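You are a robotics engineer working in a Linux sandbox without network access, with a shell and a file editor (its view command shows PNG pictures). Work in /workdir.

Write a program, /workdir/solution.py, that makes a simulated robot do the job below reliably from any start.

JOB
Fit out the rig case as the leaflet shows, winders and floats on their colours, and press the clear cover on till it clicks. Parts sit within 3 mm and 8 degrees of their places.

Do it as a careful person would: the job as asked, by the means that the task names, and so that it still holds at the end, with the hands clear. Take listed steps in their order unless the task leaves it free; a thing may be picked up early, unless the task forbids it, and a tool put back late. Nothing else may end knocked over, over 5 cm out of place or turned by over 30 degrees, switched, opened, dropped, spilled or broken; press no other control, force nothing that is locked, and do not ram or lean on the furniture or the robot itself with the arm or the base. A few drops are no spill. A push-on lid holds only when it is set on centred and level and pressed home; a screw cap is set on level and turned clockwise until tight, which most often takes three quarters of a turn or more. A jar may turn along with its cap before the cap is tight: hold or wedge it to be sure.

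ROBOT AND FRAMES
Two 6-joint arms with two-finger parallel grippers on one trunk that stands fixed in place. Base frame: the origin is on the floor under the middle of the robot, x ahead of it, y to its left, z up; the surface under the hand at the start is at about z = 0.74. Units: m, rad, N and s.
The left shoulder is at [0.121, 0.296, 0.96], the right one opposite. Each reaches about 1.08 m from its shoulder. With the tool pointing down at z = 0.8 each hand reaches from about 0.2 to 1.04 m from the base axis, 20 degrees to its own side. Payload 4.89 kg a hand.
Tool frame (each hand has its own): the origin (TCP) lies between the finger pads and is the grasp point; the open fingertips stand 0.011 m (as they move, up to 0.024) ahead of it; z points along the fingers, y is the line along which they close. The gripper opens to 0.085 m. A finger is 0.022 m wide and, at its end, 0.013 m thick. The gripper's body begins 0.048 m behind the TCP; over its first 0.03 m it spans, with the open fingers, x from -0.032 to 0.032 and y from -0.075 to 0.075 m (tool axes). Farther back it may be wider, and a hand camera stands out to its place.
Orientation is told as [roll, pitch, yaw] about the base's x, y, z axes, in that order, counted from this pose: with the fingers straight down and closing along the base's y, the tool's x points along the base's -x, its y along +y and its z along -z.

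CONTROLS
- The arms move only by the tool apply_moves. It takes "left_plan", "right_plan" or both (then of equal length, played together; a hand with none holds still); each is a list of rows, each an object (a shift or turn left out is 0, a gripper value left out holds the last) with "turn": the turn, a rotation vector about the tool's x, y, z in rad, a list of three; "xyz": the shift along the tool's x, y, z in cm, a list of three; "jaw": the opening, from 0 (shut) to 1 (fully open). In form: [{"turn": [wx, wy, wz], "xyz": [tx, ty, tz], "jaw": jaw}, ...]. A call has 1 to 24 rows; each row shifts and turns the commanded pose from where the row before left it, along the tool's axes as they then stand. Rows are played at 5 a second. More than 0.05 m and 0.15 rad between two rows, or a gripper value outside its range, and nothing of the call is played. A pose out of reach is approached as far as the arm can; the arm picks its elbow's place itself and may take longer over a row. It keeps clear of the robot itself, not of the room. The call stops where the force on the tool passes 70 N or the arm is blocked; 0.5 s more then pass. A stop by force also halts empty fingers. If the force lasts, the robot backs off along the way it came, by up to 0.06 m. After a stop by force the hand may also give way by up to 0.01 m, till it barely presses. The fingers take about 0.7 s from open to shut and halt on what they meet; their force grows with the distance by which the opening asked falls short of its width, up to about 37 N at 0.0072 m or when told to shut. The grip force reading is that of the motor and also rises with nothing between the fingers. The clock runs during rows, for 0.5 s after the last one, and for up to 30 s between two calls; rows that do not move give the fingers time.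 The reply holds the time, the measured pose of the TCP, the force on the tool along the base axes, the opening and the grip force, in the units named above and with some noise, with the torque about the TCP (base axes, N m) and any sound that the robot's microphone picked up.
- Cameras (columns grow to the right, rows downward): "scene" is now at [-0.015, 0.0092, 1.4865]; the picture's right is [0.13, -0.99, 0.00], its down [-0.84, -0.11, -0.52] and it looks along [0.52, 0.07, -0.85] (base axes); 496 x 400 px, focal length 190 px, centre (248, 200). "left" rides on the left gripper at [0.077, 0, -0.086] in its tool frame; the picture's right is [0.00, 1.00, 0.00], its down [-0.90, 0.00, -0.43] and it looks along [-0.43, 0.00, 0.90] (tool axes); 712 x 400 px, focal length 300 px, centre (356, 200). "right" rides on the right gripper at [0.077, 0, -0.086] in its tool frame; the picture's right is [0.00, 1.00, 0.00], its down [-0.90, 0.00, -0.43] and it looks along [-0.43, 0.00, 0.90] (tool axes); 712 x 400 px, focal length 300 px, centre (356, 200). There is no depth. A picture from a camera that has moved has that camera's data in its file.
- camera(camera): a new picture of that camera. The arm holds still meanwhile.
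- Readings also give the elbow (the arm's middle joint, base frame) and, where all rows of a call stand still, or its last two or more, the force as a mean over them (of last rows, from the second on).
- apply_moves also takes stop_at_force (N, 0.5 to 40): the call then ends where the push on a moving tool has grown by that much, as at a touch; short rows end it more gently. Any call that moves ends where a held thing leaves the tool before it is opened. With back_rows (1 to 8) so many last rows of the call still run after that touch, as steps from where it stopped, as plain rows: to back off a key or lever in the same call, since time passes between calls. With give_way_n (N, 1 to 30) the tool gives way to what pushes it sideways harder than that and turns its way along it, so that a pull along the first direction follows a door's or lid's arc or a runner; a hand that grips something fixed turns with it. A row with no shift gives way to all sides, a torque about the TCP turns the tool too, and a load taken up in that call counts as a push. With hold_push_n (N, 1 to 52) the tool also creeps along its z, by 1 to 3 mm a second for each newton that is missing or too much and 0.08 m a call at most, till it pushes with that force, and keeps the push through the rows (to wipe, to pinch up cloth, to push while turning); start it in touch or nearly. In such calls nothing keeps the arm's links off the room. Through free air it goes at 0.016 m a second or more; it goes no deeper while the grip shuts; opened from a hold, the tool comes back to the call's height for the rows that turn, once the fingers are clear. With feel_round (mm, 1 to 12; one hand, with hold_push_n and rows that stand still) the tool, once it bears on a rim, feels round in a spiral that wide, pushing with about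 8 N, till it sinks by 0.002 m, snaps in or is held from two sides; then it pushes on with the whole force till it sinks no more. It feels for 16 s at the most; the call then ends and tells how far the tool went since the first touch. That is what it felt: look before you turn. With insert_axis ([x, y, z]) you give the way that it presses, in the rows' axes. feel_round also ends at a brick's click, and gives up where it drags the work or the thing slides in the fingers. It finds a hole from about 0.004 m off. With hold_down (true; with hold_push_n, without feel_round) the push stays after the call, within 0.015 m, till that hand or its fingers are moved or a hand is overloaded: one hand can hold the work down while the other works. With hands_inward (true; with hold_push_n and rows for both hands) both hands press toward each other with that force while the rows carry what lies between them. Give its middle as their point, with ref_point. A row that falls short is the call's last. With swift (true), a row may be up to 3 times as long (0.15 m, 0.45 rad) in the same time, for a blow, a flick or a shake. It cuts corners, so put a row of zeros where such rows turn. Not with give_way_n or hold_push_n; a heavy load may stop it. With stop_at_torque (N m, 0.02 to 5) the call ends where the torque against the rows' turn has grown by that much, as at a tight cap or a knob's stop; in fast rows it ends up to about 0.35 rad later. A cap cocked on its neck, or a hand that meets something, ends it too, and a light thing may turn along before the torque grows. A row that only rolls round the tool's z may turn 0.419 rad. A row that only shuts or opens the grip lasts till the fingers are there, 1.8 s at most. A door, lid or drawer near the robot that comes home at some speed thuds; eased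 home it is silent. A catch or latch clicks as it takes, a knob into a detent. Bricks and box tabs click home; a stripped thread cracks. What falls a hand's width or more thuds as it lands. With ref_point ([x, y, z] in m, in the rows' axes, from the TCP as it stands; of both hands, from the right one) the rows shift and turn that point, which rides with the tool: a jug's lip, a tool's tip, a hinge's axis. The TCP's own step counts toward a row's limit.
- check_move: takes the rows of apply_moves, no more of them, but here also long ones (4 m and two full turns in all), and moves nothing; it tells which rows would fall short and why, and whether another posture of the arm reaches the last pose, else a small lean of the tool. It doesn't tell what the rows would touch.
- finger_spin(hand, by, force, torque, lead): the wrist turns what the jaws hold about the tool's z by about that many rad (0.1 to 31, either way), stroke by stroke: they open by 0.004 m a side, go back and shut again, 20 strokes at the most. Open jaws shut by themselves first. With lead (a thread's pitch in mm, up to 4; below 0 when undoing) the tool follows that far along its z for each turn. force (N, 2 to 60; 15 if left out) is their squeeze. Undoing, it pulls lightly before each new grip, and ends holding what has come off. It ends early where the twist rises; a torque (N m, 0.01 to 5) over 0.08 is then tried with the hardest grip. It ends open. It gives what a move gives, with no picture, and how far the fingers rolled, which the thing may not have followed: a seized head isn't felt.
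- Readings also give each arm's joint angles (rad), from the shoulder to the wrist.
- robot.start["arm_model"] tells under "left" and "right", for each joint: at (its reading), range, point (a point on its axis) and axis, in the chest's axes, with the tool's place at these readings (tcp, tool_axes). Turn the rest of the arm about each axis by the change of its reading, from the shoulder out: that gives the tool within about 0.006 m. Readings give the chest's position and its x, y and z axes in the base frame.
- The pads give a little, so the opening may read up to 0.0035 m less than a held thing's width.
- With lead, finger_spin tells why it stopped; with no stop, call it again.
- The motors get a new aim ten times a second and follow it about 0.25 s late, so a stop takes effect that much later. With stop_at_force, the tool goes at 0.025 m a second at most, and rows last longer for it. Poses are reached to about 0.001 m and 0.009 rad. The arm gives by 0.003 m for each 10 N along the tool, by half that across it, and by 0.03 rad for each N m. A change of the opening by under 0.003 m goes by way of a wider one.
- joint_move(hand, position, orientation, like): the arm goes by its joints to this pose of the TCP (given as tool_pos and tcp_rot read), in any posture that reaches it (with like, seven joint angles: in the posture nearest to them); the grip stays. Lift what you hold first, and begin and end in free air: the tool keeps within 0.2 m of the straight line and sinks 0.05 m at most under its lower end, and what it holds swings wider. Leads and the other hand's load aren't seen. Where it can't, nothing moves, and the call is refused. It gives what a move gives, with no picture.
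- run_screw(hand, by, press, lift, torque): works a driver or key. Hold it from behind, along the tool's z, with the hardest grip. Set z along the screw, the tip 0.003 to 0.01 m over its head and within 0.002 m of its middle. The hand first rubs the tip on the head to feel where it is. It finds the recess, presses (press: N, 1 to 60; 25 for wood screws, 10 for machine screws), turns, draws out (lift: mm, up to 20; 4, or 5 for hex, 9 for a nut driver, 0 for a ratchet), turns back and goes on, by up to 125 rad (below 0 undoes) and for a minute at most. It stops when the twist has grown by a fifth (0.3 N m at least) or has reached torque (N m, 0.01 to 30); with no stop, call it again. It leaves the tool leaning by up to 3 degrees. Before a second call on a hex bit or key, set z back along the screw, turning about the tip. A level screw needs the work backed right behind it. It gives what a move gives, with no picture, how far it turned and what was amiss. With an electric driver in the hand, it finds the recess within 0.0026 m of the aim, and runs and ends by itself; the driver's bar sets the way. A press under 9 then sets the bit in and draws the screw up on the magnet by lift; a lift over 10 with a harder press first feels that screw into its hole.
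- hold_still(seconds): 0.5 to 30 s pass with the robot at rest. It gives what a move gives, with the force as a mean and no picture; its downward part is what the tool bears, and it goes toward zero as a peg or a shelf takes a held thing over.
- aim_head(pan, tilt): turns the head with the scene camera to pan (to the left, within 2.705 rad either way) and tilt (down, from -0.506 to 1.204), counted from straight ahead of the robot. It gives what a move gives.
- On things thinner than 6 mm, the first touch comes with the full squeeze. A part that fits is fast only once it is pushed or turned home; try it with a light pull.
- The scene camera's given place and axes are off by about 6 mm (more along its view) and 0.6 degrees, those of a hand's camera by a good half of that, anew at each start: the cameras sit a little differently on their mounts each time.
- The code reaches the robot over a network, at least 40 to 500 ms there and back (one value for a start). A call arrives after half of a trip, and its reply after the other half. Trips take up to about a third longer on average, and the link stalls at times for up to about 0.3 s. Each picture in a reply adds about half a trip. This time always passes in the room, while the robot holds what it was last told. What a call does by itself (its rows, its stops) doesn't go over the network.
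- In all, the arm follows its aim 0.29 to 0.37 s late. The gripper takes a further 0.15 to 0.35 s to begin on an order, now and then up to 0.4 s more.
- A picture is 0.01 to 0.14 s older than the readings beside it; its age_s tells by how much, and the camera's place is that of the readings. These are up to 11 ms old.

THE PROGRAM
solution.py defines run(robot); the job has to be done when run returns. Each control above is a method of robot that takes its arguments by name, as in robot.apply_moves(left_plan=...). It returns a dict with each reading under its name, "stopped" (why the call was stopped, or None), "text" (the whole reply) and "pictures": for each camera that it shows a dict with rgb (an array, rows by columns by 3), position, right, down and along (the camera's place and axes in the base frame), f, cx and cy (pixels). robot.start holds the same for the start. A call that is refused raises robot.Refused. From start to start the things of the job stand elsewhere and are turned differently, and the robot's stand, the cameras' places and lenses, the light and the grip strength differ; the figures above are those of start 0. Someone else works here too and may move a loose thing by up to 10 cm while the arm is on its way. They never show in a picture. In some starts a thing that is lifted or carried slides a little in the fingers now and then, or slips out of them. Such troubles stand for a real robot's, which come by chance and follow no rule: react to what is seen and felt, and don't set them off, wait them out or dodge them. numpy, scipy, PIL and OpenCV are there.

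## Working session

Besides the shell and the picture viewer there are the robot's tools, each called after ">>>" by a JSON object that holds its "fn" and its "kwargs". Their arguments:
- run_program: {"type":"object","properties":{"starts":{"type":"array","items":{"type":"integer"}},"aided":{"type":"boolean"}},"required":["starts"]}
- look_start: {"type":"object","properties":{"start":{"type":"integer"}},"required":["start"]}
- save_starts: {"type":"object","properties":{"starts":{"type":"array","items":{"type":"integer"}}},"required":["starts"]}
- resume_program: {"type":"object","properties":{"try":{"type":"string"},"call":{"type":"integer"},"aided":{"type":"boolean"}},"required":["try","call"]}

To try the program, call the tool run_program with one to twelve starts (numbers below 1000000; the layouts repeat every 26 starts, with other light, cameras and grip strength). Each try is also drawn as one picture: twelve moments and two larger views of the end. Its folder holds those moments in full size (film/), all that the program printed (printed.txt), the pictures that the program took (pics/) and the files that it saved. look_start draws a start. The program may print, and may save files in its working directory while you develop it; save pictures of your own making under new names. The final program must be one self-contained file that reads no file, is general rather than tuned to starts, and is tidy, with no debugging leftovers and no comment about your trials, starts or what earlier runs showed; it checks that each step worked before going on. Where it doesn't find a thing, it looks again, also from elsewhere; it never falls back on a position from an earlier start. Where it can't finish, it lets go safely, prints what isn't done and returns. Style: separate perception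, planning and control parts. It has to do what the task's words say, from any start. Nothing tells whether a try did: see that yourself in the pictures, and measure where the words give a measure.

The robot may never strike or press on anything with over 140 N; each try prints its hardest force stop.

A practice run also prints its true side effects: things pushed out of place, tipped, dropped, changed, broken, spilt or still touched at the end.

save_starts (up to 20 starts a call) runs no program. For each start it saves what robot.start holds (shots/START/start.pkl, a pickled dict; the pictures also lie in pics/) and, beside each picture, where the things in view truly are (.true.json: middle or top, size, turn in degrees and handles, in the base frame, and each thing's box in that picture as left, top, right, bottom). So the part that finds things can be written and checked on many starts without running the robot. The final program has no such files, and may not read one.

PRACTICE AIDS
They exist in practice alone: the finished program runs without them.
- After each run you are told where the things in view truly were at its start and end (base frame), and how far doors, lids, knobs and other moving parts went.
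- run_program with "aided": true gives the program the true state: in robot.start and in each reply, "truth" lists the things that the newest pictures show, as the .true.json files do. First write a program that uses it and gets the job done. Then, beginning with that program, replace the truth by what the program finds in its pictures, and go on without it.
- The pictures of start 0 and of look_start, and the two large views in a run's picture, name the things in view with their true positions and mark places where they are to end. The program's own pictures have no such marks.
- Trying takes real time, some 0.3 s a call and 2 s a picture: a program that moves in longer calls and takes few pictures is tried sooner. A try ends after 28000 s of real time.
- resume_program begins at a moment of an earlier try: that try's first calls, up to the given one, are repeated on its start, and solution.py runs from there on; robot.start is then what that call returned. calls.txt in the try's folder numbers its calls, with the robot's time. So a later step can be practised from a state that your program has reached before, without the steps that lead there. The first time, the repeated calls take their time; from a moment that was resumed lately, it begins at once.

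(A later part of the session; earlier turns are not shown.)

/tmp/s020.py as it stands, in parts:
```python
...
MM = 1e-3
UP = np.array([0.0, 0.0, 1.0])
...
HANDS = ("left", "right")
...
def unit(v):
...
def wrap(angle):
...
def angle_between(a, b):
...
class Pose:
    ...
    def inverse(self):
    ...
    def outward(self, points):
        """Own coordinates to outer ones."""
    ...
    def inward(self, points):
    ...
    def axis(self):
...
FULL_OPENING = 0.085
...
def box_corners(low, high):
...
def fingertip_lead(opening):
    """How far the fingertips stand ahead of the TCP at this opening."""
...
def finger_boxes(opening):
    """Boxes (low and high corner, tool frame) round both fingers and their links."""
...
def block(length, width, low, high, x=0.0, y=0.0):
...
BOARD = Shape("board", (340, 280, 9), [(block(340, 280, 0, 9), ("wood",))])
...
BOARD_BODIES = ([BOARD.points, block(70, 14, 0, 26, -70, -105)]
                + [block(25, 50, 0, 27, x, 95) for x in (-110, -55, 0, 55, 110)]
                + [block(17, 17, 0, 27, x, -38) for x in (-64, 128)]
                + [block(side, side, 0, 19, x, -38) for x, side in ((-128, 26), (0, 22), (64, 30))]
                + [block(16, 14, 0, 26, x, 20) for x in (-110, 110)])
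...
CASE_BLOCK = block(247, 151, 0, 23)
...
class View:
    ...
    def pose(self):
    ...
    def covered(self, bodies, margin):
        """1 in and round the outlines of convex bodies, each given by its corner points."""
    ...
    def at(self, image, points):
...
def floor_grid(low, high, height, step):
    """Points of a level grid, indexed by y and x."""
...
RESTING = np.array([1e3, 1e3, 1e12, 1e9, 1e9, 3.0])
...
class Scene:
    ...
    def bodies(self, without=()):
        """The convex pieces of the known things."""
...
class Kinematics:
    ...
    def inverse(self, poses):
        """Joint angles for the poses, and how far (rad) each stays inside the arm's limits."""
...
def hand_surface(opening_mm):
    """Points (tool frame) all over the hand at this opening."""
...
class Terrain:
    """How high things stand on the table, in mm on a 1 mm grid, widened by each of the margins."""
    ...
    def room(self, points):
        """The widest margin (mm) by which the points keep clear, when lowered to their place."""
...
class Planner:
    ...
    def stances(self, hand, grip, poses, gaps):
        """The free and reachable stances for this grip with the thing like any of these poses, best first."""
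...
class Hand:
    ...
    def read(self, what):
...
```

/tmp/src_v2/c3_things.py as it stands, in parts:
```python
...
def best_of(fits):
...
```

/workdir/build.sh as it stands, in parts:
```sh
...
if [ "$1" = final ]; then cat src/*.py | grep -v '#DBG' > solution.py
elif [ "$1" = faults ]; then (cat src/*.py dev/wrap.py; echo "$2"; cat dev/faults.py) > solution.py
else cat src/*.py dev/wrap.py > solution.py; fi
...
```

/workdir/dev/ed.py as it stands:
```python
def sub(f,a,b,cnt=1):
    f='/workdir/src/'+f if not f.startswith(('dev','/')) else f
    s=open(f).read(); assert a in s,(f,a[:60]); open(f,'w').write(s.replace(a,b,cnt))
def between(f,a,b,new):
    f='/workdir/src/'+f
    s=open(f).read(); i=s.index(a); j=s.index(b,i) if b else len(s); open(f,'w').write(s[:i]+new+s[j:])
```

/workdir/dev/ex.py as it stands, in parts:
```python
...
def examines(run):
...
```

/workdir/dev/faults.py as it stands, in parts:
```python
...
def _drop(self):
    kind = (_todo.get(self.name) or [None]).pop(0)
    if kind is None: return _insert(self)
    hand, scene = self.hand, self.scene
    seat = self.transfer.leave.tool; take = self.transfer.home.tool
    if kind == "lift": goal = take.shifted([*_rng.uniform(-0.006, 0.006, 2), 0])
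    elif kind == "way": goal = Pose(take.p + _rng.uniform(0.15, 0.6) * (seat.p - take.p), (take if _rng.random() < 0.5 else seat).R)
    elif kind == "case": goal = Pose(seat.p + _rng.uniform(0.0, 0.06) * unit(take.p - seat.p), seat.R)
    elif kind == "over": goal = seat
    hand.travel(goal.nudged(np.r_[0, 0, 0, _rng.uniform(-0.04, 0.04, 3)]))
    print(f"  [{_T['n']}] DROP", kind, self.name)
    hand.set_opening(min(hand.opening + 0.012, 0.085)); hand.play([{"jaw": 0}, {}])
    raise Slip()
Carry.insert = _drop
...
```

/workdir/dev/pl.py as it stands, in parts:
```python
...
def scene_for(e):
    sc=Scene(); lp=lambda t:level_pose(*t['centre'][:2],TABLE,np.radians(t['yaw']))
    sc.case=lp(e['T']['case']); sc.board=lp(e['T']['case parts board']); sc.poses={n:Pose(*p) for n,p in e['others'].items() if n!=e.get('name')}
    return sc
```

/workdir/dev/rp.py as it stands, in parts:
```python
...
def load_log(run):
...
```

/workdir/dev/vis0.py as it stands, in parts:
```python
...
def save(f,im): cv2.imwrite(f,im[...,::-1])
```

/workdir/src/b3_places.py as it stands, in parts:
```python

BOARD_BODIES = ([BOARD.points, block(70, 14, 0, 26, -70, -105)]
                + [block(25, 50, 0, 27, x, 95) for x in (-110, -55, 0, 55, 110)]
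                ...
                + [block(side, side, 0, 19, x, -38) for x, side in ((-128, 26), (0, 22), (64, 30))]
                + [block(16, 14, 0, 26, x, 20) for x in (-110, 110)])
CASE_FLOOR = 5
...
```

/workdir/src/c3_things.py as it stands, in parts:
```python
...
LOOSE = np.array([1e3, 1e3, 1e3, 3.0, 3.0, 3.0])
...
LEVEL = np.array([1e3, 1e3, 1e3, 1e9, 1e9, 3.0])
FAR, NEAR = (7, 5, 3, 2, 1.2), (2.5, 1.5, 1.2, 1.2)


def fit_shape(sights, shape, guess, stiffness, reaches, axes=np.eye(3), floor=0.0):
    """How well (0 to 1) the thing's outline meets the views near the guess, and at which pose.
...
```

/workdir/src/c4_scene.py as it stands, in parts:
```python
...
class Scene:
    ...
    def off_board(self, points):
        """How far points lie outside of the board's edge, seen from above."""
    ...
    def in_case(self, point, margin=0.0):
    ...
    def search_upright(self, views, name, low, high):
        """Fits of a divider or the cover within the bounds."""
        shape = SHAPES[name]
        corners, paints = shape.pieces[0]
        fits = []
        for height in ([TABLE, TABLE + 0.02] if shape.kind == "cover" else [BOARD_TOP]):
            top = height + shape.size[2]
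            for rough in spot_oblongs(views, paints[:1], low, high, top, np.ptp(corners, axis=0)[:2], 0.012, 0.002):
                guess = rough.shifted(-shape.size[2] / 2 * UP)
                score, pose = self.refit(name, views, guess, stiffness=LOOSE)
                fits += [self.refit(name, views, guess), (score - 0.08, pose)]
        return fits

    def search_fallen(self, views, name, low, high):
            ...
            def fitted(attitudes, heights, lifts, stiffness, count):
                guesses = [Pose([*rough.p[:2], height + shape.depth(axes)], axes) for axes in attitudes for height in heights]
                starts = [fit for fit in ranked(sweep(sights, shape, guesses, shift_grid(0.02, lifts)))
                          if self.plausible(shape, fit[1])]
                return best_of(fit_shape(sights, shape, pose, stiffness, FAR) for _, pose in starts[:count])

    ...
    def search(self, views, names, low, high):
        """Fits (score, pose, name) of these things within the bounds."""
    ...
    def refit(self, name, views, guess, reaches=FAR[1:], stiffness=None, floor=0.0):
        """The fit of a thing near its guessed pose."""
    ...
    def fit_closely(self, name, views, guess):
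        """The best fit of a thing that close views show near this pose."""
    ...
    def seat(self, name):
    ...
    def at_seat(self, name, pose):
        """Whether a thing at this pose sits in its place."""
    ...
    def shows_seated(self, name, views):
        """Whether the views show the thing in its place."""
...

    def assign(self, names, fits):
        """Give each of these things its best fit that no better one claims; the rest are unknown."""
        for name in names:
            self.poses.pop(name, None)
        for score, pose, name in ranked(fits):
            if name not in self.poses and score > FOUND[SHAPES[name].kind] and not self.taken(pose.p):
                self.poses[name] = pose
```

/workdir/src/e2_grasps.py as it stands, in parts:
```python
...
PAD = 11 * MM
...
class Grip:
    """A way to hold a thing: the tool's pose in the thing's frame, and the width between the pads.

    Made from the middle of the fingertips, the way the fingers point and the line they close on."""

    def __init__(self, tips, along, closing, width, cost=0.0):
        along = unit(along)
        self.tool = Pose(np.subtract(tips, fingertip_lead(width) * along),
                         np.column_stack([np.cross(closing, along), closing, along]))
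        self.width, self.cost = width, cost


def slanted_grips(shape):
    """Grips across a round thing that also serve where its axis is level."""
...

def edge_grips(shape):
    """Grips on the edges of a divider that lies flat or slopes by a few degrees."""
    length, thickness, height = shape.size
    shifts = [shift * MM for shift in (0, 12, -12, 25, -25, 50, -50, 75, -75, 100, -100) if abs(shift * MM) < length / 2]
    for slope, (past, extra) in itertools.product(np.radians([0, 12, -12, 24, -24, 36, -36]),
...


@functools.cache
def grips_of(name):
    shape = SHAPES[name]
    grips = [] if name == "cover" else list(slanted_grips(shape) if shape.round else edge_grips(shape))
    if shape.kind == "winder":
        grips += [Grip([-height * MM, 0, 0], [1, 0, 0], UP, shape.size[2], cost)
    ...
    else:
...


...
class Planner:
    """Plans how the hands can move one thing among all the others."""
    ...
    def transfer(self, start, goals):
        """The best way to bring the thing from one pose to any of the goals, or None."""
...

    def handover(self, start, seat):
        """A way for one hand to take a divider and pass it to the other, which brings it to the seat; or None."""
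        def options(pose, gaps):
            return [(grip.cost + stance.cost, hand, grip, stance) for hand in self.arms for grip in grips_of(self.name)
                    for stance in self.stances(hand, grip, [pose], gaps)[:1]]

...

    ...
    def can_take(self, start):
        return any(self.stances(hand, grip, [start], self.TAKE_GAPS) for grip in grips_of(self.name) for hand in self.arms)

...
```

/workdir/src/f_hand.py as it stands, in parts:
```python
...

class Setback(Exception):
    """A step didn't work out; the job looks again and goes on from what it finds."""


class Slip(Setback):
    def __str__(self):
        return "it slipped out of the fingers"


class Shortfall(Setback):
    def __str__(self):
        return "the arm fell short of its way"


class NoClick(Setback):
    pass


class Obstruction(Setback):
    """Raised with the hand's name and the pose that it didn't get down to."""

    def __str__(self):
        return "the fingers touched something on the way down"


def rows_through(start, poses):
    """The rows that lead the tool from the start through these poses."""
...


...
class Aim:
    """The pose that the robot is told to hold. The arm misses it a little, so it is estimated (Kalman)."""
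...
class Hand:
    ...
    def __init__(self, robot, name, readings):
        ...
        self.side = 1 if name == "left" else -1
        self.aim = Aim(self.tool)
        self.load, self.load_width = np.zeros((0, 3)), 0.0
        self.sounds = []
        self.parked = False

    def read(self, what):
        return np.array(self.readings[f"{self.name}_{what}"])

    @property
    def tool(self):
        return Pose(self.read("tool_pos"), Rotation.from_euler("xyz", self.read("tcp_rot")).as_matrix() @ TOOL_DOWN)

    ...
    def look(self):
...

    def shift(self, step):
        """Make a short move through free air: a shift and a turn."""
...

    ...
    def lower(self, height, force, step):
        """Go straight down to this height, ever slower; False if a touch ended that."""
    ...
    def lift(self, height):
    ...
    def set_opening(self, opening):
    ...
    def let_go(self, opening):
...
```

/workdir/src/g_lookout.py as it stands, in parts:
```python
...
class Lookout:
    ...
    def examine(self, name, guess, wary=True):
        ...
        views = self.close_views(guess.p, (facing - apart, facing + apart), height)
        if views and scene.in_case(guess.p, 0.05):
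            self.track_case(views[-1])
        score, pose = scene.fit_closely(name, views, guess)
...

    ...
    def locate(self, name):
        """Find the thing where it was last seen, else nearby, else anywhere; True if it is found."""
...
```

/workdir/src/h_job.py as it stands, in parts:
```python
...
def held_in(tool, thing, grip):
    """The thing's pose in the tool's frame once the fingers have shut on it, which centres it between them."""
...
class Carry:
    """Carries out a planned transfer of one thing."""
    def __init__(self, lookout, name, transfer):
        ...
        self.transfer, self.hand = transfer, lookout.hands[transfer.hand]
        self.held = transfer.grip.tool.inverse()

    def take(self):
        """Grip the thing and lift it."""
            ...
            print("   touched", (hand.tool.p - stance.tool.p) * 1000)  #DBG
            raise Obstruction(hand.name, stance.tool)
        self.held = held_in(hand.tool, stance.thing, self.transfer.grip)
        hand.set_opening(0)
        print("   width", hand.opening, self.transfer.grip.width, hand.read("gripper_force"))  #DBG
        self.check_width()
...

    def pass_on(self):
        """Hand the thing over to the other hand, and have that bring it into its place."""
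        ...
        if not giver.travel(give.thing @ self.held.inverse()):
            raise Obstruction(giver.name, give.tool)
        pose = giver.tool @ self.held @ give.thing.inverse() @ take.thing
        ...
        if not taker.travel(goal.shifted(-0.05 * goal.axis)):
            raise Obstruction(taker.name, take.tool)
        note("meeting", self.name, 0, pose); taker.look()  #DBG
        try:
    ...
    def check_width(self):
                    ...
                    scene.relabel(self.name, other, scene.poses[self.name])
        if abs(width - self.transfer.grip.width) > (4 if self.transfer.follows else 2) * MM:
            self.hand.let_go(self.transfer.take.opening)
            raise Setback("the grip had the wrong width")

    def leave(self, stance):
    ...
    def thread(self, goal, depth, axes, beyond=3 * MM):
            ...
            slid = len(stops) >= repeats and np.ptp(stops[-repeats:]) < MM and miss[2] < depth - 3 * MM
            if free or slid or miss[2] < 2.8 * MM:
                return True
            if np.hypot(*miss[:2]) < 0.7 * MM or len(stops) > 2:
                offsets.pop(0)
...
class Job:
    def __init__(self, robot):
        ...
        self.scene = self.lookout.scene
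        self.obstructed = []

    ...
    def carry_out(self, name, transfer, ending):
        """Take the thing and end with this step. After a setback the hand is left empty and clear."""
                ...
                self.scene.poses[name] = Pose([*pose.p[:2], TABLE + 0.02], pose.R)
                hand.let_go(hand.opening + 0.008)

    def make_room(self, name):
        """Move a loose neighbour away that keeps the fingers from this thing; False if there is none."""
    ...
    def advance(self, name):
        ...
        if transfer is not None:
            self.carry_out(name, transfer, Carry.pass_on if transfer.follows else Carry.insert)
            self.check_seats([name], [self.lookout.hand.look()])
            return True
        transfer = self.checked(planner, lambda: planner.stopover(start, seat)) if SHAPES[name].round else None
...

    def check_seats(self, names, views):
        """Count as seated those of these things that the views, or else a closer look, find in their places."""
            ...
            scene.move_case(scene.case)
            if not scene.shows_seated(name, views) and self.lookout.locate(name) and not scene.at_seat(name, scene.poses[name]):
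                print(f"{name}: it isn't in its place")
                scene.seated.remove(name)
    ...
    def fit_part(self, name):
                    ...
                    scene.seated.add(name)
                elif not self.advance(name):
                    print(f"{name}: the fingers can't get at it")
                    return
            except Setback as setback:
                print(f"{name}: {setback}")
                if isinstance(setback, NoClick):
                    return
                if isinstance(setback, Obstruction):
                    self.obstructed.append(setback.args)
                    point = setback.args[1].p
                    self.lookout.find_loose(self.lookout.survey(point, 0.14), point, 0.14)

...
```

View /workdir/v/a.png

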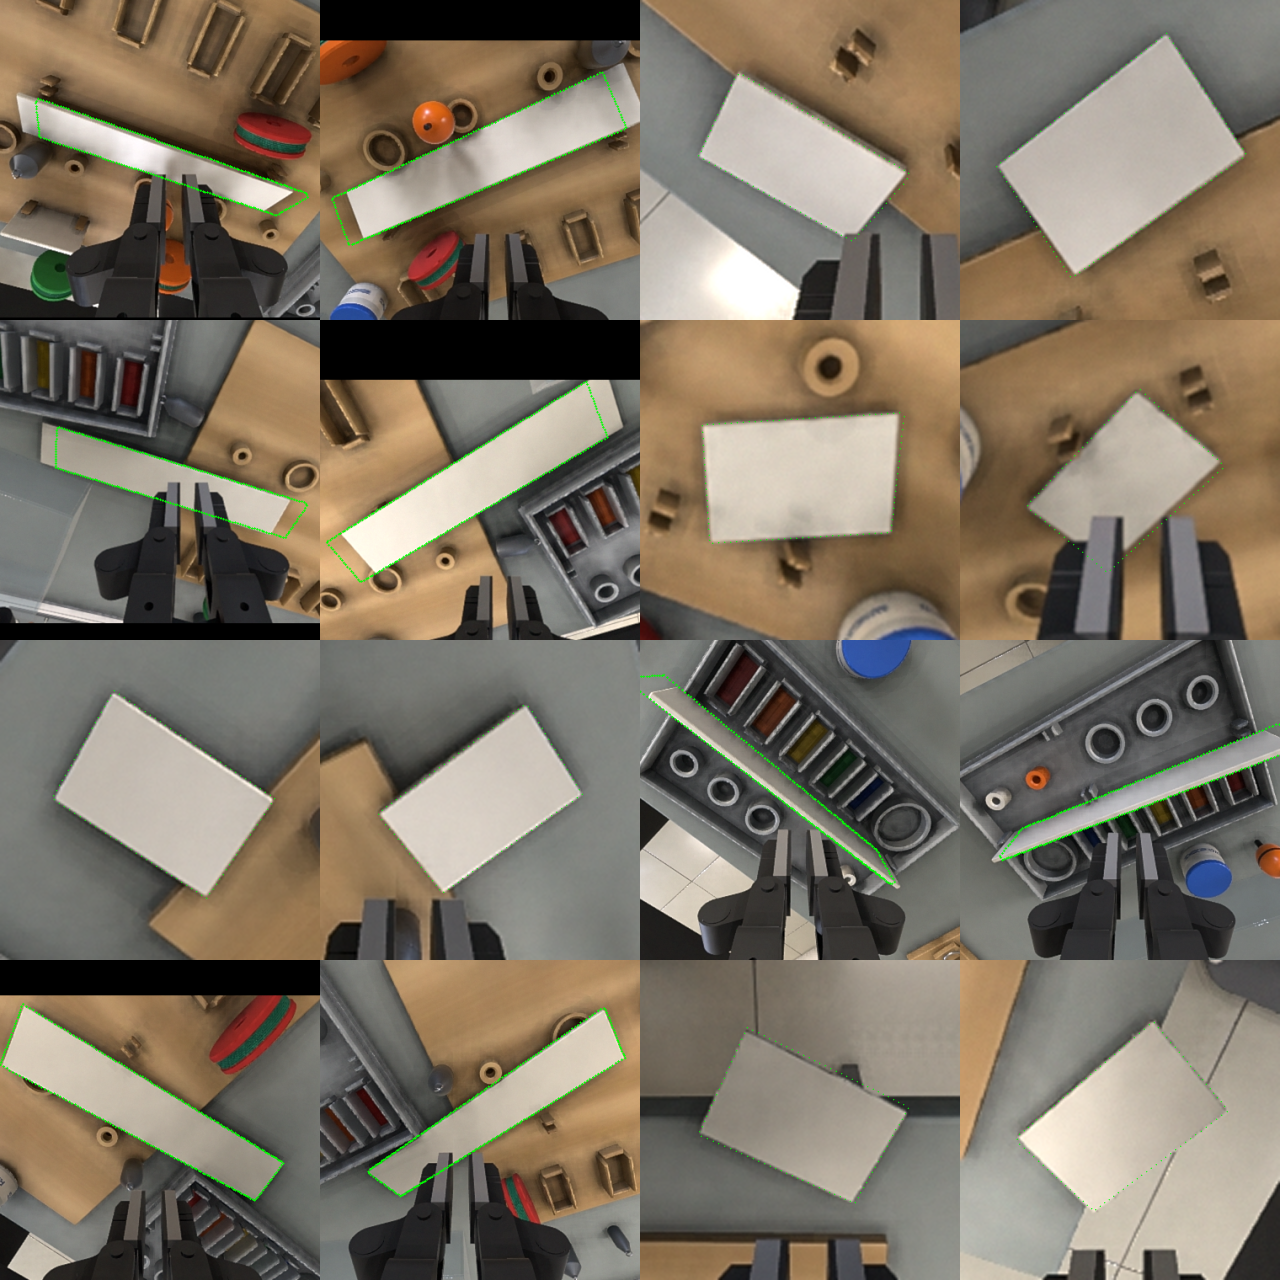

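```bash
cd /workdir; cat > /tmp/e.py <<'E'
exec(open('/workdir/dev/ed.py').read())
sub('c3_things.py','FAR, NEAR = (7, 5, 3, 2, 1.2), (2.5, 1.5, 1.2, 1.2)','FAR, NEAR = (7, 5, 3, 2, 1.2), (2.5, 1.5, 1.2, 1.2)\nLENGTHWISE = (7, 4, 22, 14) + FAR')
sub('c4_scene.py','best_of(fit_shape(sights, shape, pose, stiffness, FAR) for _, pose in starts[:count])','best_of(fit_shape(sights, shape, pose, stiffness, LENGTHWISE) for _, pose in starts[:count])')
sub('c4_scene.py','score, pose = self.refit(name, views, guess, stiffness=LOOSE)','score, pose = self.refit(name, views, guess, LENGTHWISE, LOOSE)')
E
python3 /tmp/e.py; cat > dev/t_ex.py <<'E'
exec(open('/workdir/dev/ex.py').read())
import re
for run in sys.argv[2:]:
    for e in examines(run):
        if not re.search(sys.argv[1],e['name']) or not e['truth']: continue
        t0=time.time(); s,p=e['sc'].fit_closely(e['name'],e['views'](),e['guess']); t=e['truth']
        f=lambda s,p: f"{s:.2f} {((p.p-t['centre'])*1000).round(1)} tilt {np.degrees(np.arccos(p.axis[2].clip(-1,1))):.0f}" if p else 'none'
        print(run[-2:],e['i'],e['name'][:6],f(s,p),'| was',f(e['got'][0],e['pose']),'| tt',t['tilt'],round(time.time()-t0))
E
(python3 dev/t_ex.py "long" 020_start52 020_start29 > /tmp/o1 &  python3 dev/t_ex.py "long" 020_start92 020_start33 > /tmp/o2; wait); cat /tmp/o1 /tmp/o2 | tr -s ' '
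```

```text
52 77 long d 0.77 [ 0.1 -0.4 0.2] tilt 0 | was 0.77 [ 0.1 -0.4 0.2] tilt 0 | tt 0 0
52 98 long d 0.91 [-0.3 0.6 0.1] tilt 116 | was 0.74 [ 0.1 -13.5 0.2] tilt 116 | tt 116 3
52 136 long d 0.07 [-66.3 -0.5 9.1] tilt 3 | was 0.07 [-66.3 -0.5 9.1] tilt 3 | tt 91 1
52 166 long d 0.86 [-0.1 -0. 0.5] tilt 92 | was 0.86 [-0.1 -0. 0.5] tilt 92 | tt 91 2
52 185 long d 0.85 [ 0.6 -0.2 0.1] tilt 91 | was 0.85 [ 0.6 -0.2 0.1] tilt 91 | tt 91 3
52 223 long d 0.77 [ 0.1 -0.6 0.2] tilt 5 | was 0.77 [ 0.1 -0.6 0.2] tilt 5 | tt 175 3
52 246 long d 0.60 [-0.2 0.6 0.9] tilt 5 | was 0.60 [-0.2 0.6 0.9] tilt 5 | tt 175 3
29 76 long d 0.75 [-0. 0.2 -0.2] tilt 0 | was 0.75 [-0. 0.2 -0.2] tilt 0 | tt 0 0
29 98 long d 0.78 [ 0.3 -0.3 -0. ] tilt 90 | was 0.78 [ 0.3 -0.3 -0. ] tilt 90 | tt 90 3
29 127 long d 0.68 [ 0.4 -0.4 0.2] tilt 90 | was 0.68 [ 0.4 -0.4 0.2] tilt 90 | tt 90 3
29 166 long d 0.79 [-0. 0.2 -0. ] tilt 90 | was 0.79 [-0. 0.2 -0. ] tilt 90 | tt 90 3
29 195 long d 0.76 [-0.3 -0.1 0.6] tilt 90 | was 0.76 [-0.3 -0.1 0.6] tilt 90 | tt 90 2
29 217 long d 0.71 [-0.1 -0.1 0. ] tilt 90 | was 0.71 [-0.1 -0.1 0. ] tilt 90 | tt 90 2
29 236 long d 0.71 [-0.7 -0.3 0.1] tilt 92 | was 0.69 [-0.4 -0.1 0. ] tilt 90 | tt 90 2
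29 255 long d 0.76 [-0. 0.6 -0. ] tilt 90 | was 0.76 [-0. 0.6 -0. ] tilt 90 | tt 90 2
29 290 long d 0.84 [-0.3 0.1 0.7] tilt 5 | was 0.84 [-0.3 0.1 0.7] tilt 5 | tt 5 3
29 388 long d 0.68 [ 0.2 -0.2 0.1] tilt 5 | was 0.58 [-0.3 9.9 1. ] tilt 5 | tt 5 3
29 478 long d 0.69 [0.1 0.9 0.4] tilt 5 | was 0.69 [0.1 0.9 0.4] tilt 5 | tt 5 2
92 81 long d 0.77 [-0.1 -0.1 -0.1] tilt 0 | was 0.77 [-0.1 -0.1 -0.1] tilt 0 | tt 0 0
92 102 long d 0.81 [0.1 0.1 0.4] tilt 86 | was 0.79 [-0.2 -0. -0. ] tilt 90 | tt 90 3
92 139 long d 0.69 [-0.4 0.9 -0.1] tilt 93 | was 0.55 [-2.2 15.4 2. ] tilt 94 | tt 90 3
92 177 long d 0.82 [0.3 0.2 0.1] tilt 0 | was 0.82 [0.3 0.2 0.1] tilt 0 | tt 0 3
92 201 long d 0.82 [0.4 0.1 1. ] tilt 91 | was 0.81 [0.4 0.1 1. ] tilt 91 | tt 90 3
92 221 long d 0.84 [-0.1 0.1 1.1] tilt 90 | was 0.84 [-0.1 0.1 1.1] tilt 90 | tt 90 3
92 239 long d 0.91 [0.3 0.2 1.1] tilt 90 | was 0.91 [0.3 0.2 1.1] tilt 90 | tt 90 3
92 257 long d 0.90 [-0.3 -0.5 1.3] tilt 90 | was 0.90 [-0.3 -0.5 1.3] tilt 90 | tt 90 3
92 276 long d 0.81 [0.2 0.1 1. ] tilt 90 | was 0.71 [ 0.1 -2.2 1. ] tilt 90 | tt 90 2
92 332 long d 0.78 [0. 0.2 1. ] tilt 90 | was 0.64 [0.7 9. 1.2] tilt 90 | tt 90 3
92 350 long d 0.83 [0. 0.6 0.5] tilt 90 | was 0.83 [0. 0.6 0.5] tilt 90 | tt 91 3
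92 369 long d 0.74 [-0.1 -0.2 1.1] tilt 90 | was 0.60 [0.9 8.5 1.2] tilt 90 | tt 90 3
92 442 long d 0.71 [-0.1 -0. 0.3] tilt 5 | was 0.71 [-0.1 -0. 0.3] tilt 5 | tt 5 3
92 448 long d 0.76 [ 0. 0.2 -0. ] tilt 5 | was 0.76 [ 0. 0.2 -0. ] tilt 5 | tt 5 0
33 77 long d 0.75 [-0.1 -0.2 0.3] tilt 0 | was 0.75 [-0.1 -0.2 0.3] tilt 0 | tt 0 0
33 98 long d 0.76 [-0.3 -0.3 0.6] tilt 0 | was 0.76 [-0.3 -0.3 0.6] tilt 0 | tt 0 3
33 119 long d 0.76 [ 0.5 -0.7 0.3] tilt 1 | was 0.76 [ 0.5 -0.7 0.3] tilt 1 | tt 0 0
33 140 long d 0.83 [0.6 0.1 1. ] tilt 83 | was 0.76 [0.4 1. 1.3] tilt 82 | tt 96 3
33 161 long d 0.88 [-0.5 -0.3 0.4] tilt 93 | was 0.88 [-0.5 -0.3 0.4] tilt 93 | tt 88 3
33 195 long d 0.85 [ 0.4 0. -0.2] tilt 91 | was 0.85 [ 0.4 0. -0.2] tilt 91 | tt 90 3
```

```bash
cd /workdir; cat > /tmp/t.py <<'E'
exec(open('/workdir/dev/ex.py').read())
for run in ('020_start52','020_start29','020_start33','020_start92'):
    L=load_log(run); last=None
    for i,(m,k,r) in enumerate(L):
        for t in r.get('truth') or []:
            if t['name']=='case parts board':
                c=(*t['centre'][:2],t['yaw'])
                if last and np.abs(np.subtract(c,last)[:2]).max()>0.0015: print(run,i,c)
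                last=c
    o=[]
    for e in examines(run):
        V=e['views'](); sc=e['sc']; sights=[(v,v.clear*(1-v.covered(sc.bodies()+[sc.case.outward(CASE_BLOCK)],2))) for v in V]
        s,b=fit_shape(sights,BOARD,sc.board,RESTING,(14,)+FAR)
        t=[t for m,k,r in L[:e['i']+1] for t in r.get('truth') or [] if t['name']=='case parts board'][-1]
        o.append(f"{e['i']}:{s:.2f} {((b.p-t['centre'])[:2]*1000).round(0)} {np.degrees(wrap(b.yaw-np.radians(t['yaw']))):.1f}")
    print(' | '.join(o))
E
python3 /tmp/t.py
```

```text
020_start52 177 (0.432, 0.25, -88.0)
77:0.78 [-0. -0.] 0.2 | 98:0.81 [-0.  0.] 0.2 | 136:0.85 [-0.  0.] 0.1 | 166:0.75 [-0.  0.] 0.0 | 185:0.81 [0. 1.] -0.0 | 223:0.91 [-0. -0.] -0.1 | 246:0.58 [-12.   0.] -0.2 | 274:0.81 [ 2. -0.] -0.1 | 296:0.81 [ 1. -0.] -0.1 | 314:0.77 [ 0. -0.] -0.1 | 332:0.80 [ 0. -0.] -0.1
020_start29 208 (0.481, 0.197, -89.0)
020_start29 227 (0.491, 0.198, -87.0)
020_start29 246 (0.504, 0.201, -85.0)
76:0.77 [-0.  0.] 0.1 | 98:0.79 [-1.  0.] 0.2 | 105:0.92 [-1.  0.] -0.0 | 127:0.95 [-0. -0.] 0.1 | 166:0.75 [-0.  0.] 0.1 | 173:0.66 [-0.  2.] 0.1 | 195:0.92 [-0.  0.] 0.1 | 217:0.78 [-1. -0.] 0.7 | 236:0.43 [-25.  -1.] 0.4 | 255:0.39 [-34.  -4.] 0.2 | 290:0.33 [-40.  -4.] 0.1 | 311:0.39 [-33.  -3.] 0.2 | 335:0.48 [-33.  -3.] 0.1 | 372:0.28 [-42.  -2.] 0.1 | 388:0.66 [-43.  -3.] 0.1 | 478:0.51 [-52.  -4.] 0.1 | 528:0.34 [-46.  -3.] 0.2 | 544:0.34 [-41.  -3.] 0.1
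020_start33 152 (0.417, 0.093, -91.0)
77:0.94 [-0.  0.] 0.1 | 98:0.97 [-0.  0.] 0.2 | 119:0.92 [-1.  0.] 0.2 | 140:0.85 [0. 0.] 0.1 | 161:0.83 [-0.  1.] 0.6 | 195:0.89 [-1.  2.] 0.6 | 253:0.84 [2. 1.] 0.6 | 275:0.77 [1. 0.] 0.4 | 313:0.65 [1. 2.] 0.6 | 334:0.58 [2. 2.] 0.6 | 351:0.64 [2. 1.] 0.5 | 358:0.74 [ 3. -0.] 0.5 | 381:0.61 [3. 0.] 0.5 | 416:0.81 [ 1. -1.] 0.5 | 431:0.91 [ 1. -0.] 0.4 | 447:0.93 [ 1. -0.] 0.5 | 463:0.92 [ 1. -0.] 0.5
81:0.84 [-0. -0.] 0.1 | 102:0.88 [-1.  1.] 0.1 | 139:0.57 [-1.  2.] -0.0 | 177:0.86 [-1.  0.] -0.0 | 201:0.93 [-1.  1.] 0.0 | 221:0.71 [-0.  1.] -0.1 | 239:0.81 [-0.  1.] -0.1 | 257:0.71 [-0.  1.] -0.1 | 276:0.75 [0. 1.] -0.2 | 294:0.83 [ 1. -0.] -0.0 | 316:0.81 [ 1. -0.] -0.1 | 332:0.70 [0. 1.] -0.2 | 350:0.84 [-0.  1.] -0.2 | 369:0.75 [0. 1.] -0.2 | 426:0.74 [0. 1.] 0.1 | 442:0.98 [-1.  1.] -0.0 | 448:0.90 [-1.  1.] -0.0 | 473:0.71 [1. 0.] 0.1
```

```bash
cd /workdir; cat > /tmp/e.py <<'E'
exec(open('/workdir/dev/ed.py').read())
between('e2_grasps.py','def edge_grips','@functools.cache\ndef grips_of','''def edge_grips(shape, pose):
    """Grips from above on the edges of a divider that lies at this pose."""
    length, thickness, height = shape.size / MM
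    sections = [(block(0, thickness, -height / 2, height / 2, shift), pose.R[:, 0], abs(shift) / 50)
                for shift in (0, 12, -12, 24, -24, 50, -50, 75, -75, 100, -100) if abs(shift) < length / 2]
    if shape.size[0] < FULL_OPENING:
        sections += [(block(length, thickness, shift - 8, shift + 8), pose.axis, abs(shift) / 10) for shift in (0, 12, -12)]
    for (corners, edge, cost), side, lean, clear in itertools.product(sections, (1, -1), (0, 0.35, -0.35, 0.7, -0.7), (1.2, 2.7)):
        points, edge = pose.outward(corners), unit(edge * [1, 1, 0])
        closing, along = side * np.cross(UP, edge), np.sin(lean) * edge - np.cos(lean) * UP
        tips = np.array([*points.mean(0)[:2], points[:, 2].min() + clear * MM])
        tips += PAD * np.sign(lean) * (np.cos(lean) * edge + np.sin(lean) * UP)
        yield Grip(pose.inward(tips), along @ pose.R, closing @ pose.R, np.ptp(points @ closing),
                   cost + clear + 10 * abs(lean), feel=6 * MM)


''')
sub('e2_grasps.py','''    grips = [] if name == "cover" else list(slanted_grips(shape) if shape.round else edge_grips(shape))
''','''    grips = list(slanted_grips(shape)) if shape.round else []
''')
sub('e2_grasps.py','''    Made from the middle of the fingertips, the way the fingers point and the line they close on."""

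    def __init__(self, tips, along, closing, width, cost=0.0):''','''    Made from the middle of the fingertips, the way the fingers point and the line they close on.
    With feel, the fingertips go up to that much deeper, down to what the thing lies on."""

    def __init__(self, tips, along, closing, width, cost=0.0, feel=0.0):''')
sub('e2_grasps.py','self.width, self.cost = width, cost','self.width, self.cost, self.feel = width, cost, feel')
sub('e2_grasps.py','''        def options(pose, gaps):
            return [(grip.cost + stance.cost, hand, grip, stance) for hand in self.arms for grip in grips_of(self.name)
''','''        def options(pose, gaps):
            return [(grip.cost + stance.cost, hand, grip, stance) for hand in self.arms for grip in self.grips_at(pose)
''')
sub('e2_grasps.py','''    def handover''','''    def grips_at(self, pose):
        lies = self.shape.kind == "divider" and abs(pose.R[2, 1]) > 0.7
        return grips_of(self.name) + (list(edge_grips(self.shape, pose)) if lies else [])

    def handover''')
sub('e2_grasps.py','for grip in grips_of(self.name) for hand in self.arms)','for grip in self.grips_at(start) for hand in self.arms)')
sub('b3_places.py','[BOARD.points, block(70, 14, 0, 26, -70, -105)]','[BOARD.points] + [block(10, 14, 0, 26, x, -105) for x in (-97, -43)]')
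# board tracking
sub('c4_scene.py','''    def assign(''','''    def track_board(self, views):
        """Update the pose of the board, which is loose, and of the things on it."""
        bodies = self.bodies() + [self.case.outward(CASE_BLOCK)]
        sights = [(view, view.clear * (1 - view.covered(bodies, 2))) for view in views]
        score, board = fit_shape(sights, BOARD, self.board, RESTING, (14,) + FAR)
        if score > 0.6 and np.abs(board.outward(BOARD.points) - self.board.outward(BOARD.points)).max() > 3 * MM:
            print("   board moved", (board.p - self.board.p) * 1000)  #DBG
            motion = board @ self.board.inverse()
            self.poses.update({name: motion @ pose for name, pose in self.poses.items() if self.off_board(pose.p) < 0})
            self.board = board

    def assign(''')
sub('g_lookout.py','''        if views and scene.in_case(guess.p, 0.05):
''','''        if views and scene.off_board(guess.p) < 0.02:
            scene.track_board(views)
        if views and scene.in_case(guess.p, 0.05):
''')
# setbacks
between('f_hand.py','class Setback','def rows_through','''class Setback(Exception):
    """A step didn't work out; the job looks again and goes on from what it finds.

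    It may name the hand and the tool pose that didn't serve."""

    def __init__(self, why, hand=None, tool=None):
        super().__init__(why)
        self.hand, self.tool = hand, tool


class Shortfall(Setback):
    """The arm didn't get as far as it was told to."""


class Obstruction(Setback):
    """The fingers met something that wasn't known to be there."""


class NoClick(Setback):
    """The cover was pressed on and didn't snap."""


''')
between('f_hand.py','''        else:
            self.aim = Aim(self.tool)
''','''    def shift(''','''        else:
            self.aim = Aim(self.tool)
        if self.load_width and (not self.holding or "left the tool" in (stopped or "")):
            raise Setback("it slipped out of the fingers")
        if stopped == "out of reach":
            raise Shortfall(f"the {self.name} arm fell short of its way")
        if stopped and "as much as was asked" not in stopped:
            raise Setback(f"the {self.name} hand was stopped on its way")
        return not stopped

''')
sub('h_job.py','''            raise Obstruction(hand.name, stance.tool)
        self.held = held_in(hand.tool, stance.thing, self.transfer.grip)
        hand.set_opening(0)
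''','''            raise Obstruction("the fingers touched something on the way down", hand.name, stance.tool)
        if self.transfer.grip.feel:
            self.feel_down()
        hand.set_opening(0)
        self.held = held_in(hand.tool, stance.thing, self.transfer.grip)
''')
sub('h_job.py','''    def pass_on''','''    def feel_down(self):
        """Touch what the thing lies on, and rise by as much as the fingertips advance when they shut."""
        hand, stance, grip = self.hand, self.transfer.take, self.transfer.grip
        advance = fingertip_lead(grip.width) - fingertip_lead(stance.opening)
        free = hand.lower(stance.tool.p[2] - grip.feel - advance, 2.5, 0.8 * MM)
        print("   felt", free, (hand.tool.p - stance.tool.p) * 1000, advance * 1000, hand.read("force"))  #DBG
        hand.lift(np.clip(stance.tool.p[2] - 1.5 * MM - hand.tool.p[2], 0, advance - 0.3 * MM))

    def pass_on''')
sub('h_job.py','raise Obstruction(giver.name, give.tool)','raise Setback("there is no way to the other hand", giver.name, give.tool)')
sub('h_job.py','''            raise Obstruction(taker.name, take.tool)
        note''','''            raise Setback("the other hand can't get to it", taker.name, take.tool)
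        note''')
sub('h_job.py','raise Obstruction(taker.name, take.tool)','raise Setback("the other hand touched it too soon")')
sub('h_job.py','raise Setback("the grip had the wrong width")','raise Setback("the grip had the wrong width", self.hand.name, self.transfer.take.tool)')
sub('h_job.py','(4 if self.transfer.follows else 2) * MM','(4 if self.transfer.grip.feel else 2) * MM')
sub('h_job.py','''                elif not self.advance(name):
                    print(f"{name}: the fingers can't get at it")
                    return
''','''                elif not self.advance(name):
                    print(f"{name}: the fingers can't get at it")
                    if not self.shunned:
                        return
                    self.shunned = []
''')
sub('h_job.py','''                if isinstance(setback, Obstruction):
                    self.obstructed.append(setback.args)
                    point = setback.args[1].p
''','''                if setback.tool is not None:
                    self.shunned.append((setback.hand, setback.tool))
                if isinstance(setback, Obstruction):
                    point = setback.tool.p
''')
sub('h_job.py','self.obstructed','self.shunned',9)
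# a thing that stopped short of its depth gets a close look
sub('h_job.py','''            if free or slid or miss[2] < 2.8 * MM:
''','''            if free or slid or miss[2] < 2.8 * MM:
                self.bottomed = free or miss[2] < 2.8 * MM
''')
sub('h_job.py','''        self.held = transfer.grip.tool.inverse()
''','''        self.held = transfer.grip.tool.inverse()
        self.bottomed = False
''')
sub('h_job.py','''                hand.let_go(hand.opening + 0.008)
''','''                hand.let_go(hand.opening + 0.008)
        return carry
''')
sub('h_job.py','''            self.carry_out(name, transfer, Carry.pass_on if transfer.follows else Carry.insert)
            self.check_seats([name], [self.lookout.hand.look()])
''','''            carry = self.carry_out(name, transfer, Carry.pass_on if transfer.follows else Carry.insert)
            self.check_seats([name], [carry.hand.look()], wary=not carry.bottomed)
''')
sub('h_job.py','def check_seats(self, names, views):','def check_seats(self, names, views, wary=False):')
sub('h_job.py','''            if not scene.shows_seated(name, views) and self.lookout.locate(name) and not scene.at_seat(name, scene.poses[name]):
''','''            doubtful = wary or not scene.shows_seated(name, views)
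            if doubtful and self.lookout.locate(name) and not scene.at_seat(name, scene.poses[name]):
''')
sub('dev/faults.py','raise Slip()','raise Setback("dropped for practice")')
E
python3 /tmp/e.py; cat > /tmp/t.py <<'E'
exec(open('/workdir/dev/ex.py').read())
for run in ('020_start52','020_start29','020_start33','020_start92'):
    last=None
    for e in examines(run):
        if 'divider' not in e['name'] or e['got'][0]<0.45 or abs(e['pose'].axis[2])>0.9: continue
        if last is not None and np.linalg.norm(last-e['pose'].p)<0.008: continue
        last=e['pose'].p; sc=e['sc']; t0=time.time(); pl=Planner(e['arms'],sc,e['name']); t=pl.handover(e['pose'],sc.seat(e['name']))
        print(run[-2:],e['i'],e['name'][:5],t and (t.hand,round(t.grip.width*1000),round(t.grip.cost,1),round(t.take.cost,1),round(t.take.opening*1000),round(np.degrees(angle_between(t.leave.tool.axis,-UP)))),round(time.time()-t0,1))
E
python3 /tmp/t.py | sed 's/np.float64//g'
```

```text
52 98 long  ('right', 39, 2.2, (1.3), 57, 32) 0.9
52 166 long  ('left', 42, 2.2, (1.6), 60, 46) 1.2
52 185 long  ('left', 42, 2.2, (1.6), 60, 45) 0.9
52 296 short None 0.5
29 98 long  ('right', 42, 1.7, (4.8), 60, 45) 1.0
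29 166 long  ('right', 42, 1.7, (5.6), 50, 45) 1.0
29 217 long  ('right', 42, 3.2, (1.3), 60, 45) 1.1
29 236 long  ('right', 42, 3.2, (1.6), 60, 45) 0.9
29 255 long  ('right', 42, 3.2, (1.6), 60, 45) 0.9
29 335 short ('left', 42, 1.7, (1.2), 60, 45) 1.1
29 372 short None 0.6
33 140 long  ('right', 42, 6.2, (2.7), 60, 42) 0.9
33 161 long  ('right', 42, 2.7, (1.4), 60, 47) 1.5
33 195 long  ('right', 42, 2.2, (1.3), 60, 45) 2.8
33 275 short ('right', 65, 1.2, (1.3), 83, 45) 1.0
33 313 short ('right', 65, 2.4, (1.6), 83, 45) 1.7
33 351 short None 0.6
33 431 short ('right', 65, 3.9, (2.6), 77, 42) 0.6
92 102 long  ('right', 42, 2.7, (2.2), 60, 45) 0.8
92 139 long  ('right', 42, 3.2, (1.3), 60, 47) 2.2
92 201 long  ('right', 42, 2.2, (2.8), 60, 45) 2.4
92 276 long  ('right', 42, 2.2, (2.1), 60, 45) 2.5
92 316 short ('right', 42, 1.7, (2.2), 60, 48) 0.9
92 332 long  ('right', 42, 2.2, (1.6), 60, 45) 2.5
92 350 long  ('right', 42, 2.2, (1.3), 60, 45) 2.6
92 369 long  ('right', 42, 2.2, (1.6), 60, 45) 2.5
92 426 short ('right', 42, 1.7, (2.5), 54, 45) 0.9
```

```bash
cd /workdir; cat > /tmp/t2.py <<'E'
exec(open('/workdir/dev/ex.py').read())
from PIL import Image
ims=[]
for e in examines('020_start92'):
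    if e['i'] in (316,102,139):
        sc=e['sc']
        for v in e['views']()[:2]:
            g=sc.board.outward(floor_grid((-0.17,-0.14),(0.17,0.14),0.026,0.0006)); im=np.ascontiguousarray(np.clip(v.at(v.rgb,g)*120/np.median(v.rgb),0,255)).astype(np.uint8)
            for b in BOARD_BODIES[1:]:
                lo,hi=((b.min(0)[:2]+[0.17,0.14])/0.0006).astype(int),((b.max(0)[:2]+[0.17,0.14])/0.0006).astype(int); cv2.rectangle(im,tuple(lo),tuple(hi),(0,255,0),1)
            ims.append(im)
Image.fromarray(np.vstack([np.hstack([ims[0],ims[1]]),np.hstack([ims[4],ims[5]])])).save('v/a.png')
E
python3 /tmp/t2.py
```

```text
(no output)
```

View /workdir/v/a.png

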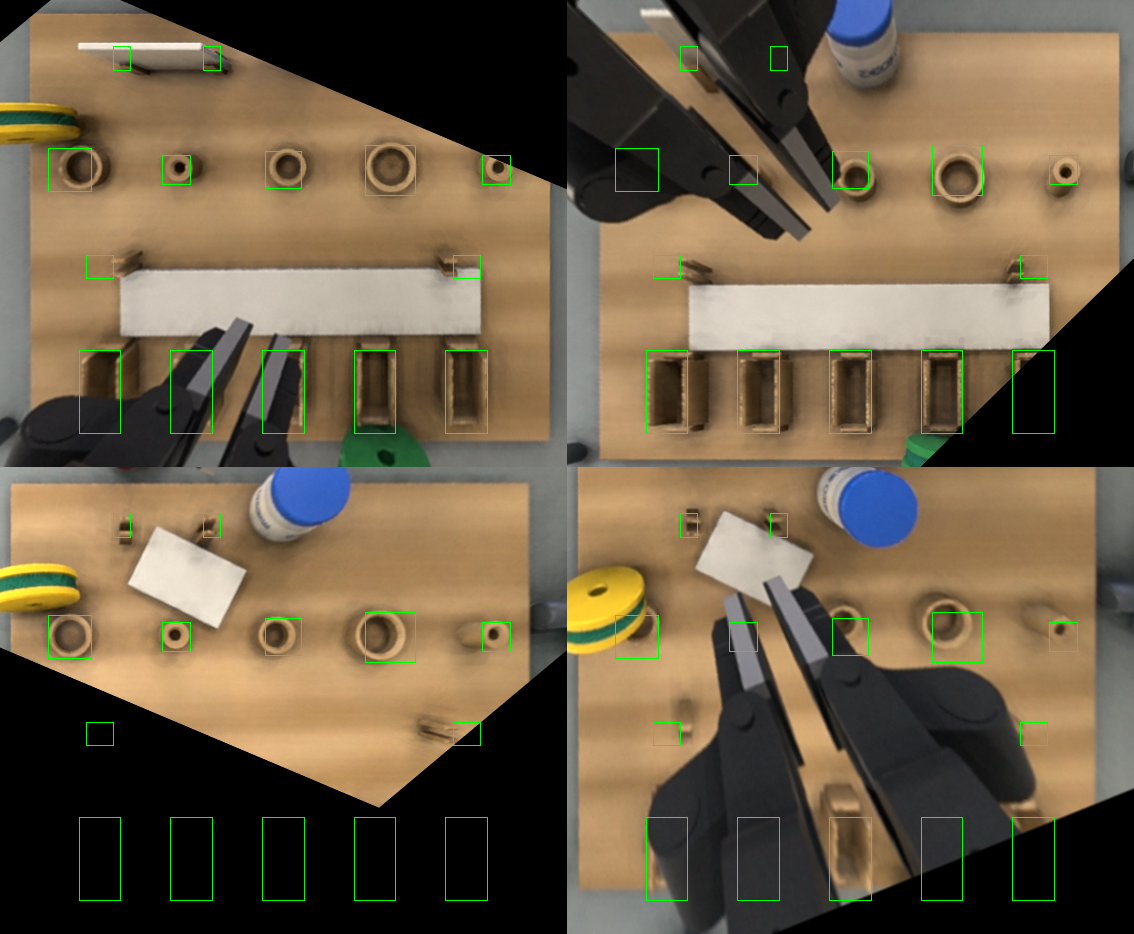

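```bash
cd /workdir; cat > /tmp/e.py <<'E'
exec(open('/workdir/dev/ed.py').read())
sub('b3_places.py','[block(16, 14, 0, 26, x, 20) for x in (-110, 110)]','[block(10, 14, 0, 26, x, 20) for x in (-98, 98)]')
E
python3 /tmp/e.py; cat > /tmp/t.py <<'E'
exec(open('/workdir/dev/ex.py').read())
from PIL import Image
ims=[]
for run,i in (('020_start52',296),('020_start29',372),('020_start33',351)):
    for e in examines(run):
        if e['i']!=i: continue
        sc=e['sc']; pl=Planner(e['arms'],sc,e['name']); p=e['pose']; G=list(edge_grips(pl.shape,p))
        free=[g for g in G if pl.terrain.room((p@g.tool).outward(hand_surface(round(g.width/MM))))]
        free2=[g for g in free if pl.terrain.room((p@g.tool).outward(hand_surface(round(g.width/MM)+5)))]
        print(run,p.p,p.R[2],len(G),len(free),len(free2),[[len(pl.stances(h,g,[p],pl.TAKE_GAPS)) for g in free2].count(0) for h in HANDS])
        c=np.round((p.p[:2]-Terrain.CORNER)/MM).astype(int); H=pl.terrain.heights[c[1]-90:c[1]+90,c[0]-90:c[0]+90]
        im=np.ascontiguousarray(np.dstack([cv2.resize(np.clip(H.astype(int)*5,0,255).astype(np.uint8),None,fx=2,fy=2)]*3))
        f=lambda P:((P[:,:2]-p.p[:2])/MM*2+180).astype(np.int32)
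        cv2.polylines(im,[cv2.convexHull(f(p.outward(pl.shape.points)))],True,(0,255,0))
        for g in free2[:6]:
            for b in finger_boxes(g.width)[[0,4]]: cv2.polylines(im,[cv2.convexHull(f((p@g.tool).outward(box_corners(*b))))],True,(255,0,0))
        ims.append(im)
Image.fromarray(np.hstack(ims)).save('v/a.png')
E
python3 /tmp/t.py
```

```text
020_start52 [0.28 0.33 0.75] [ 0.04  0.94 -0.34] 160 0 0 [0, 0]
020_start29 [0.35 0.06 0.75] [0.15 0.98 0.11] 160 0 0 [0, 0]
020_start33 [ 0.26 -0.04  0.75] [0.06 0.95 0.29] 160 0 0 [0, 0]
```

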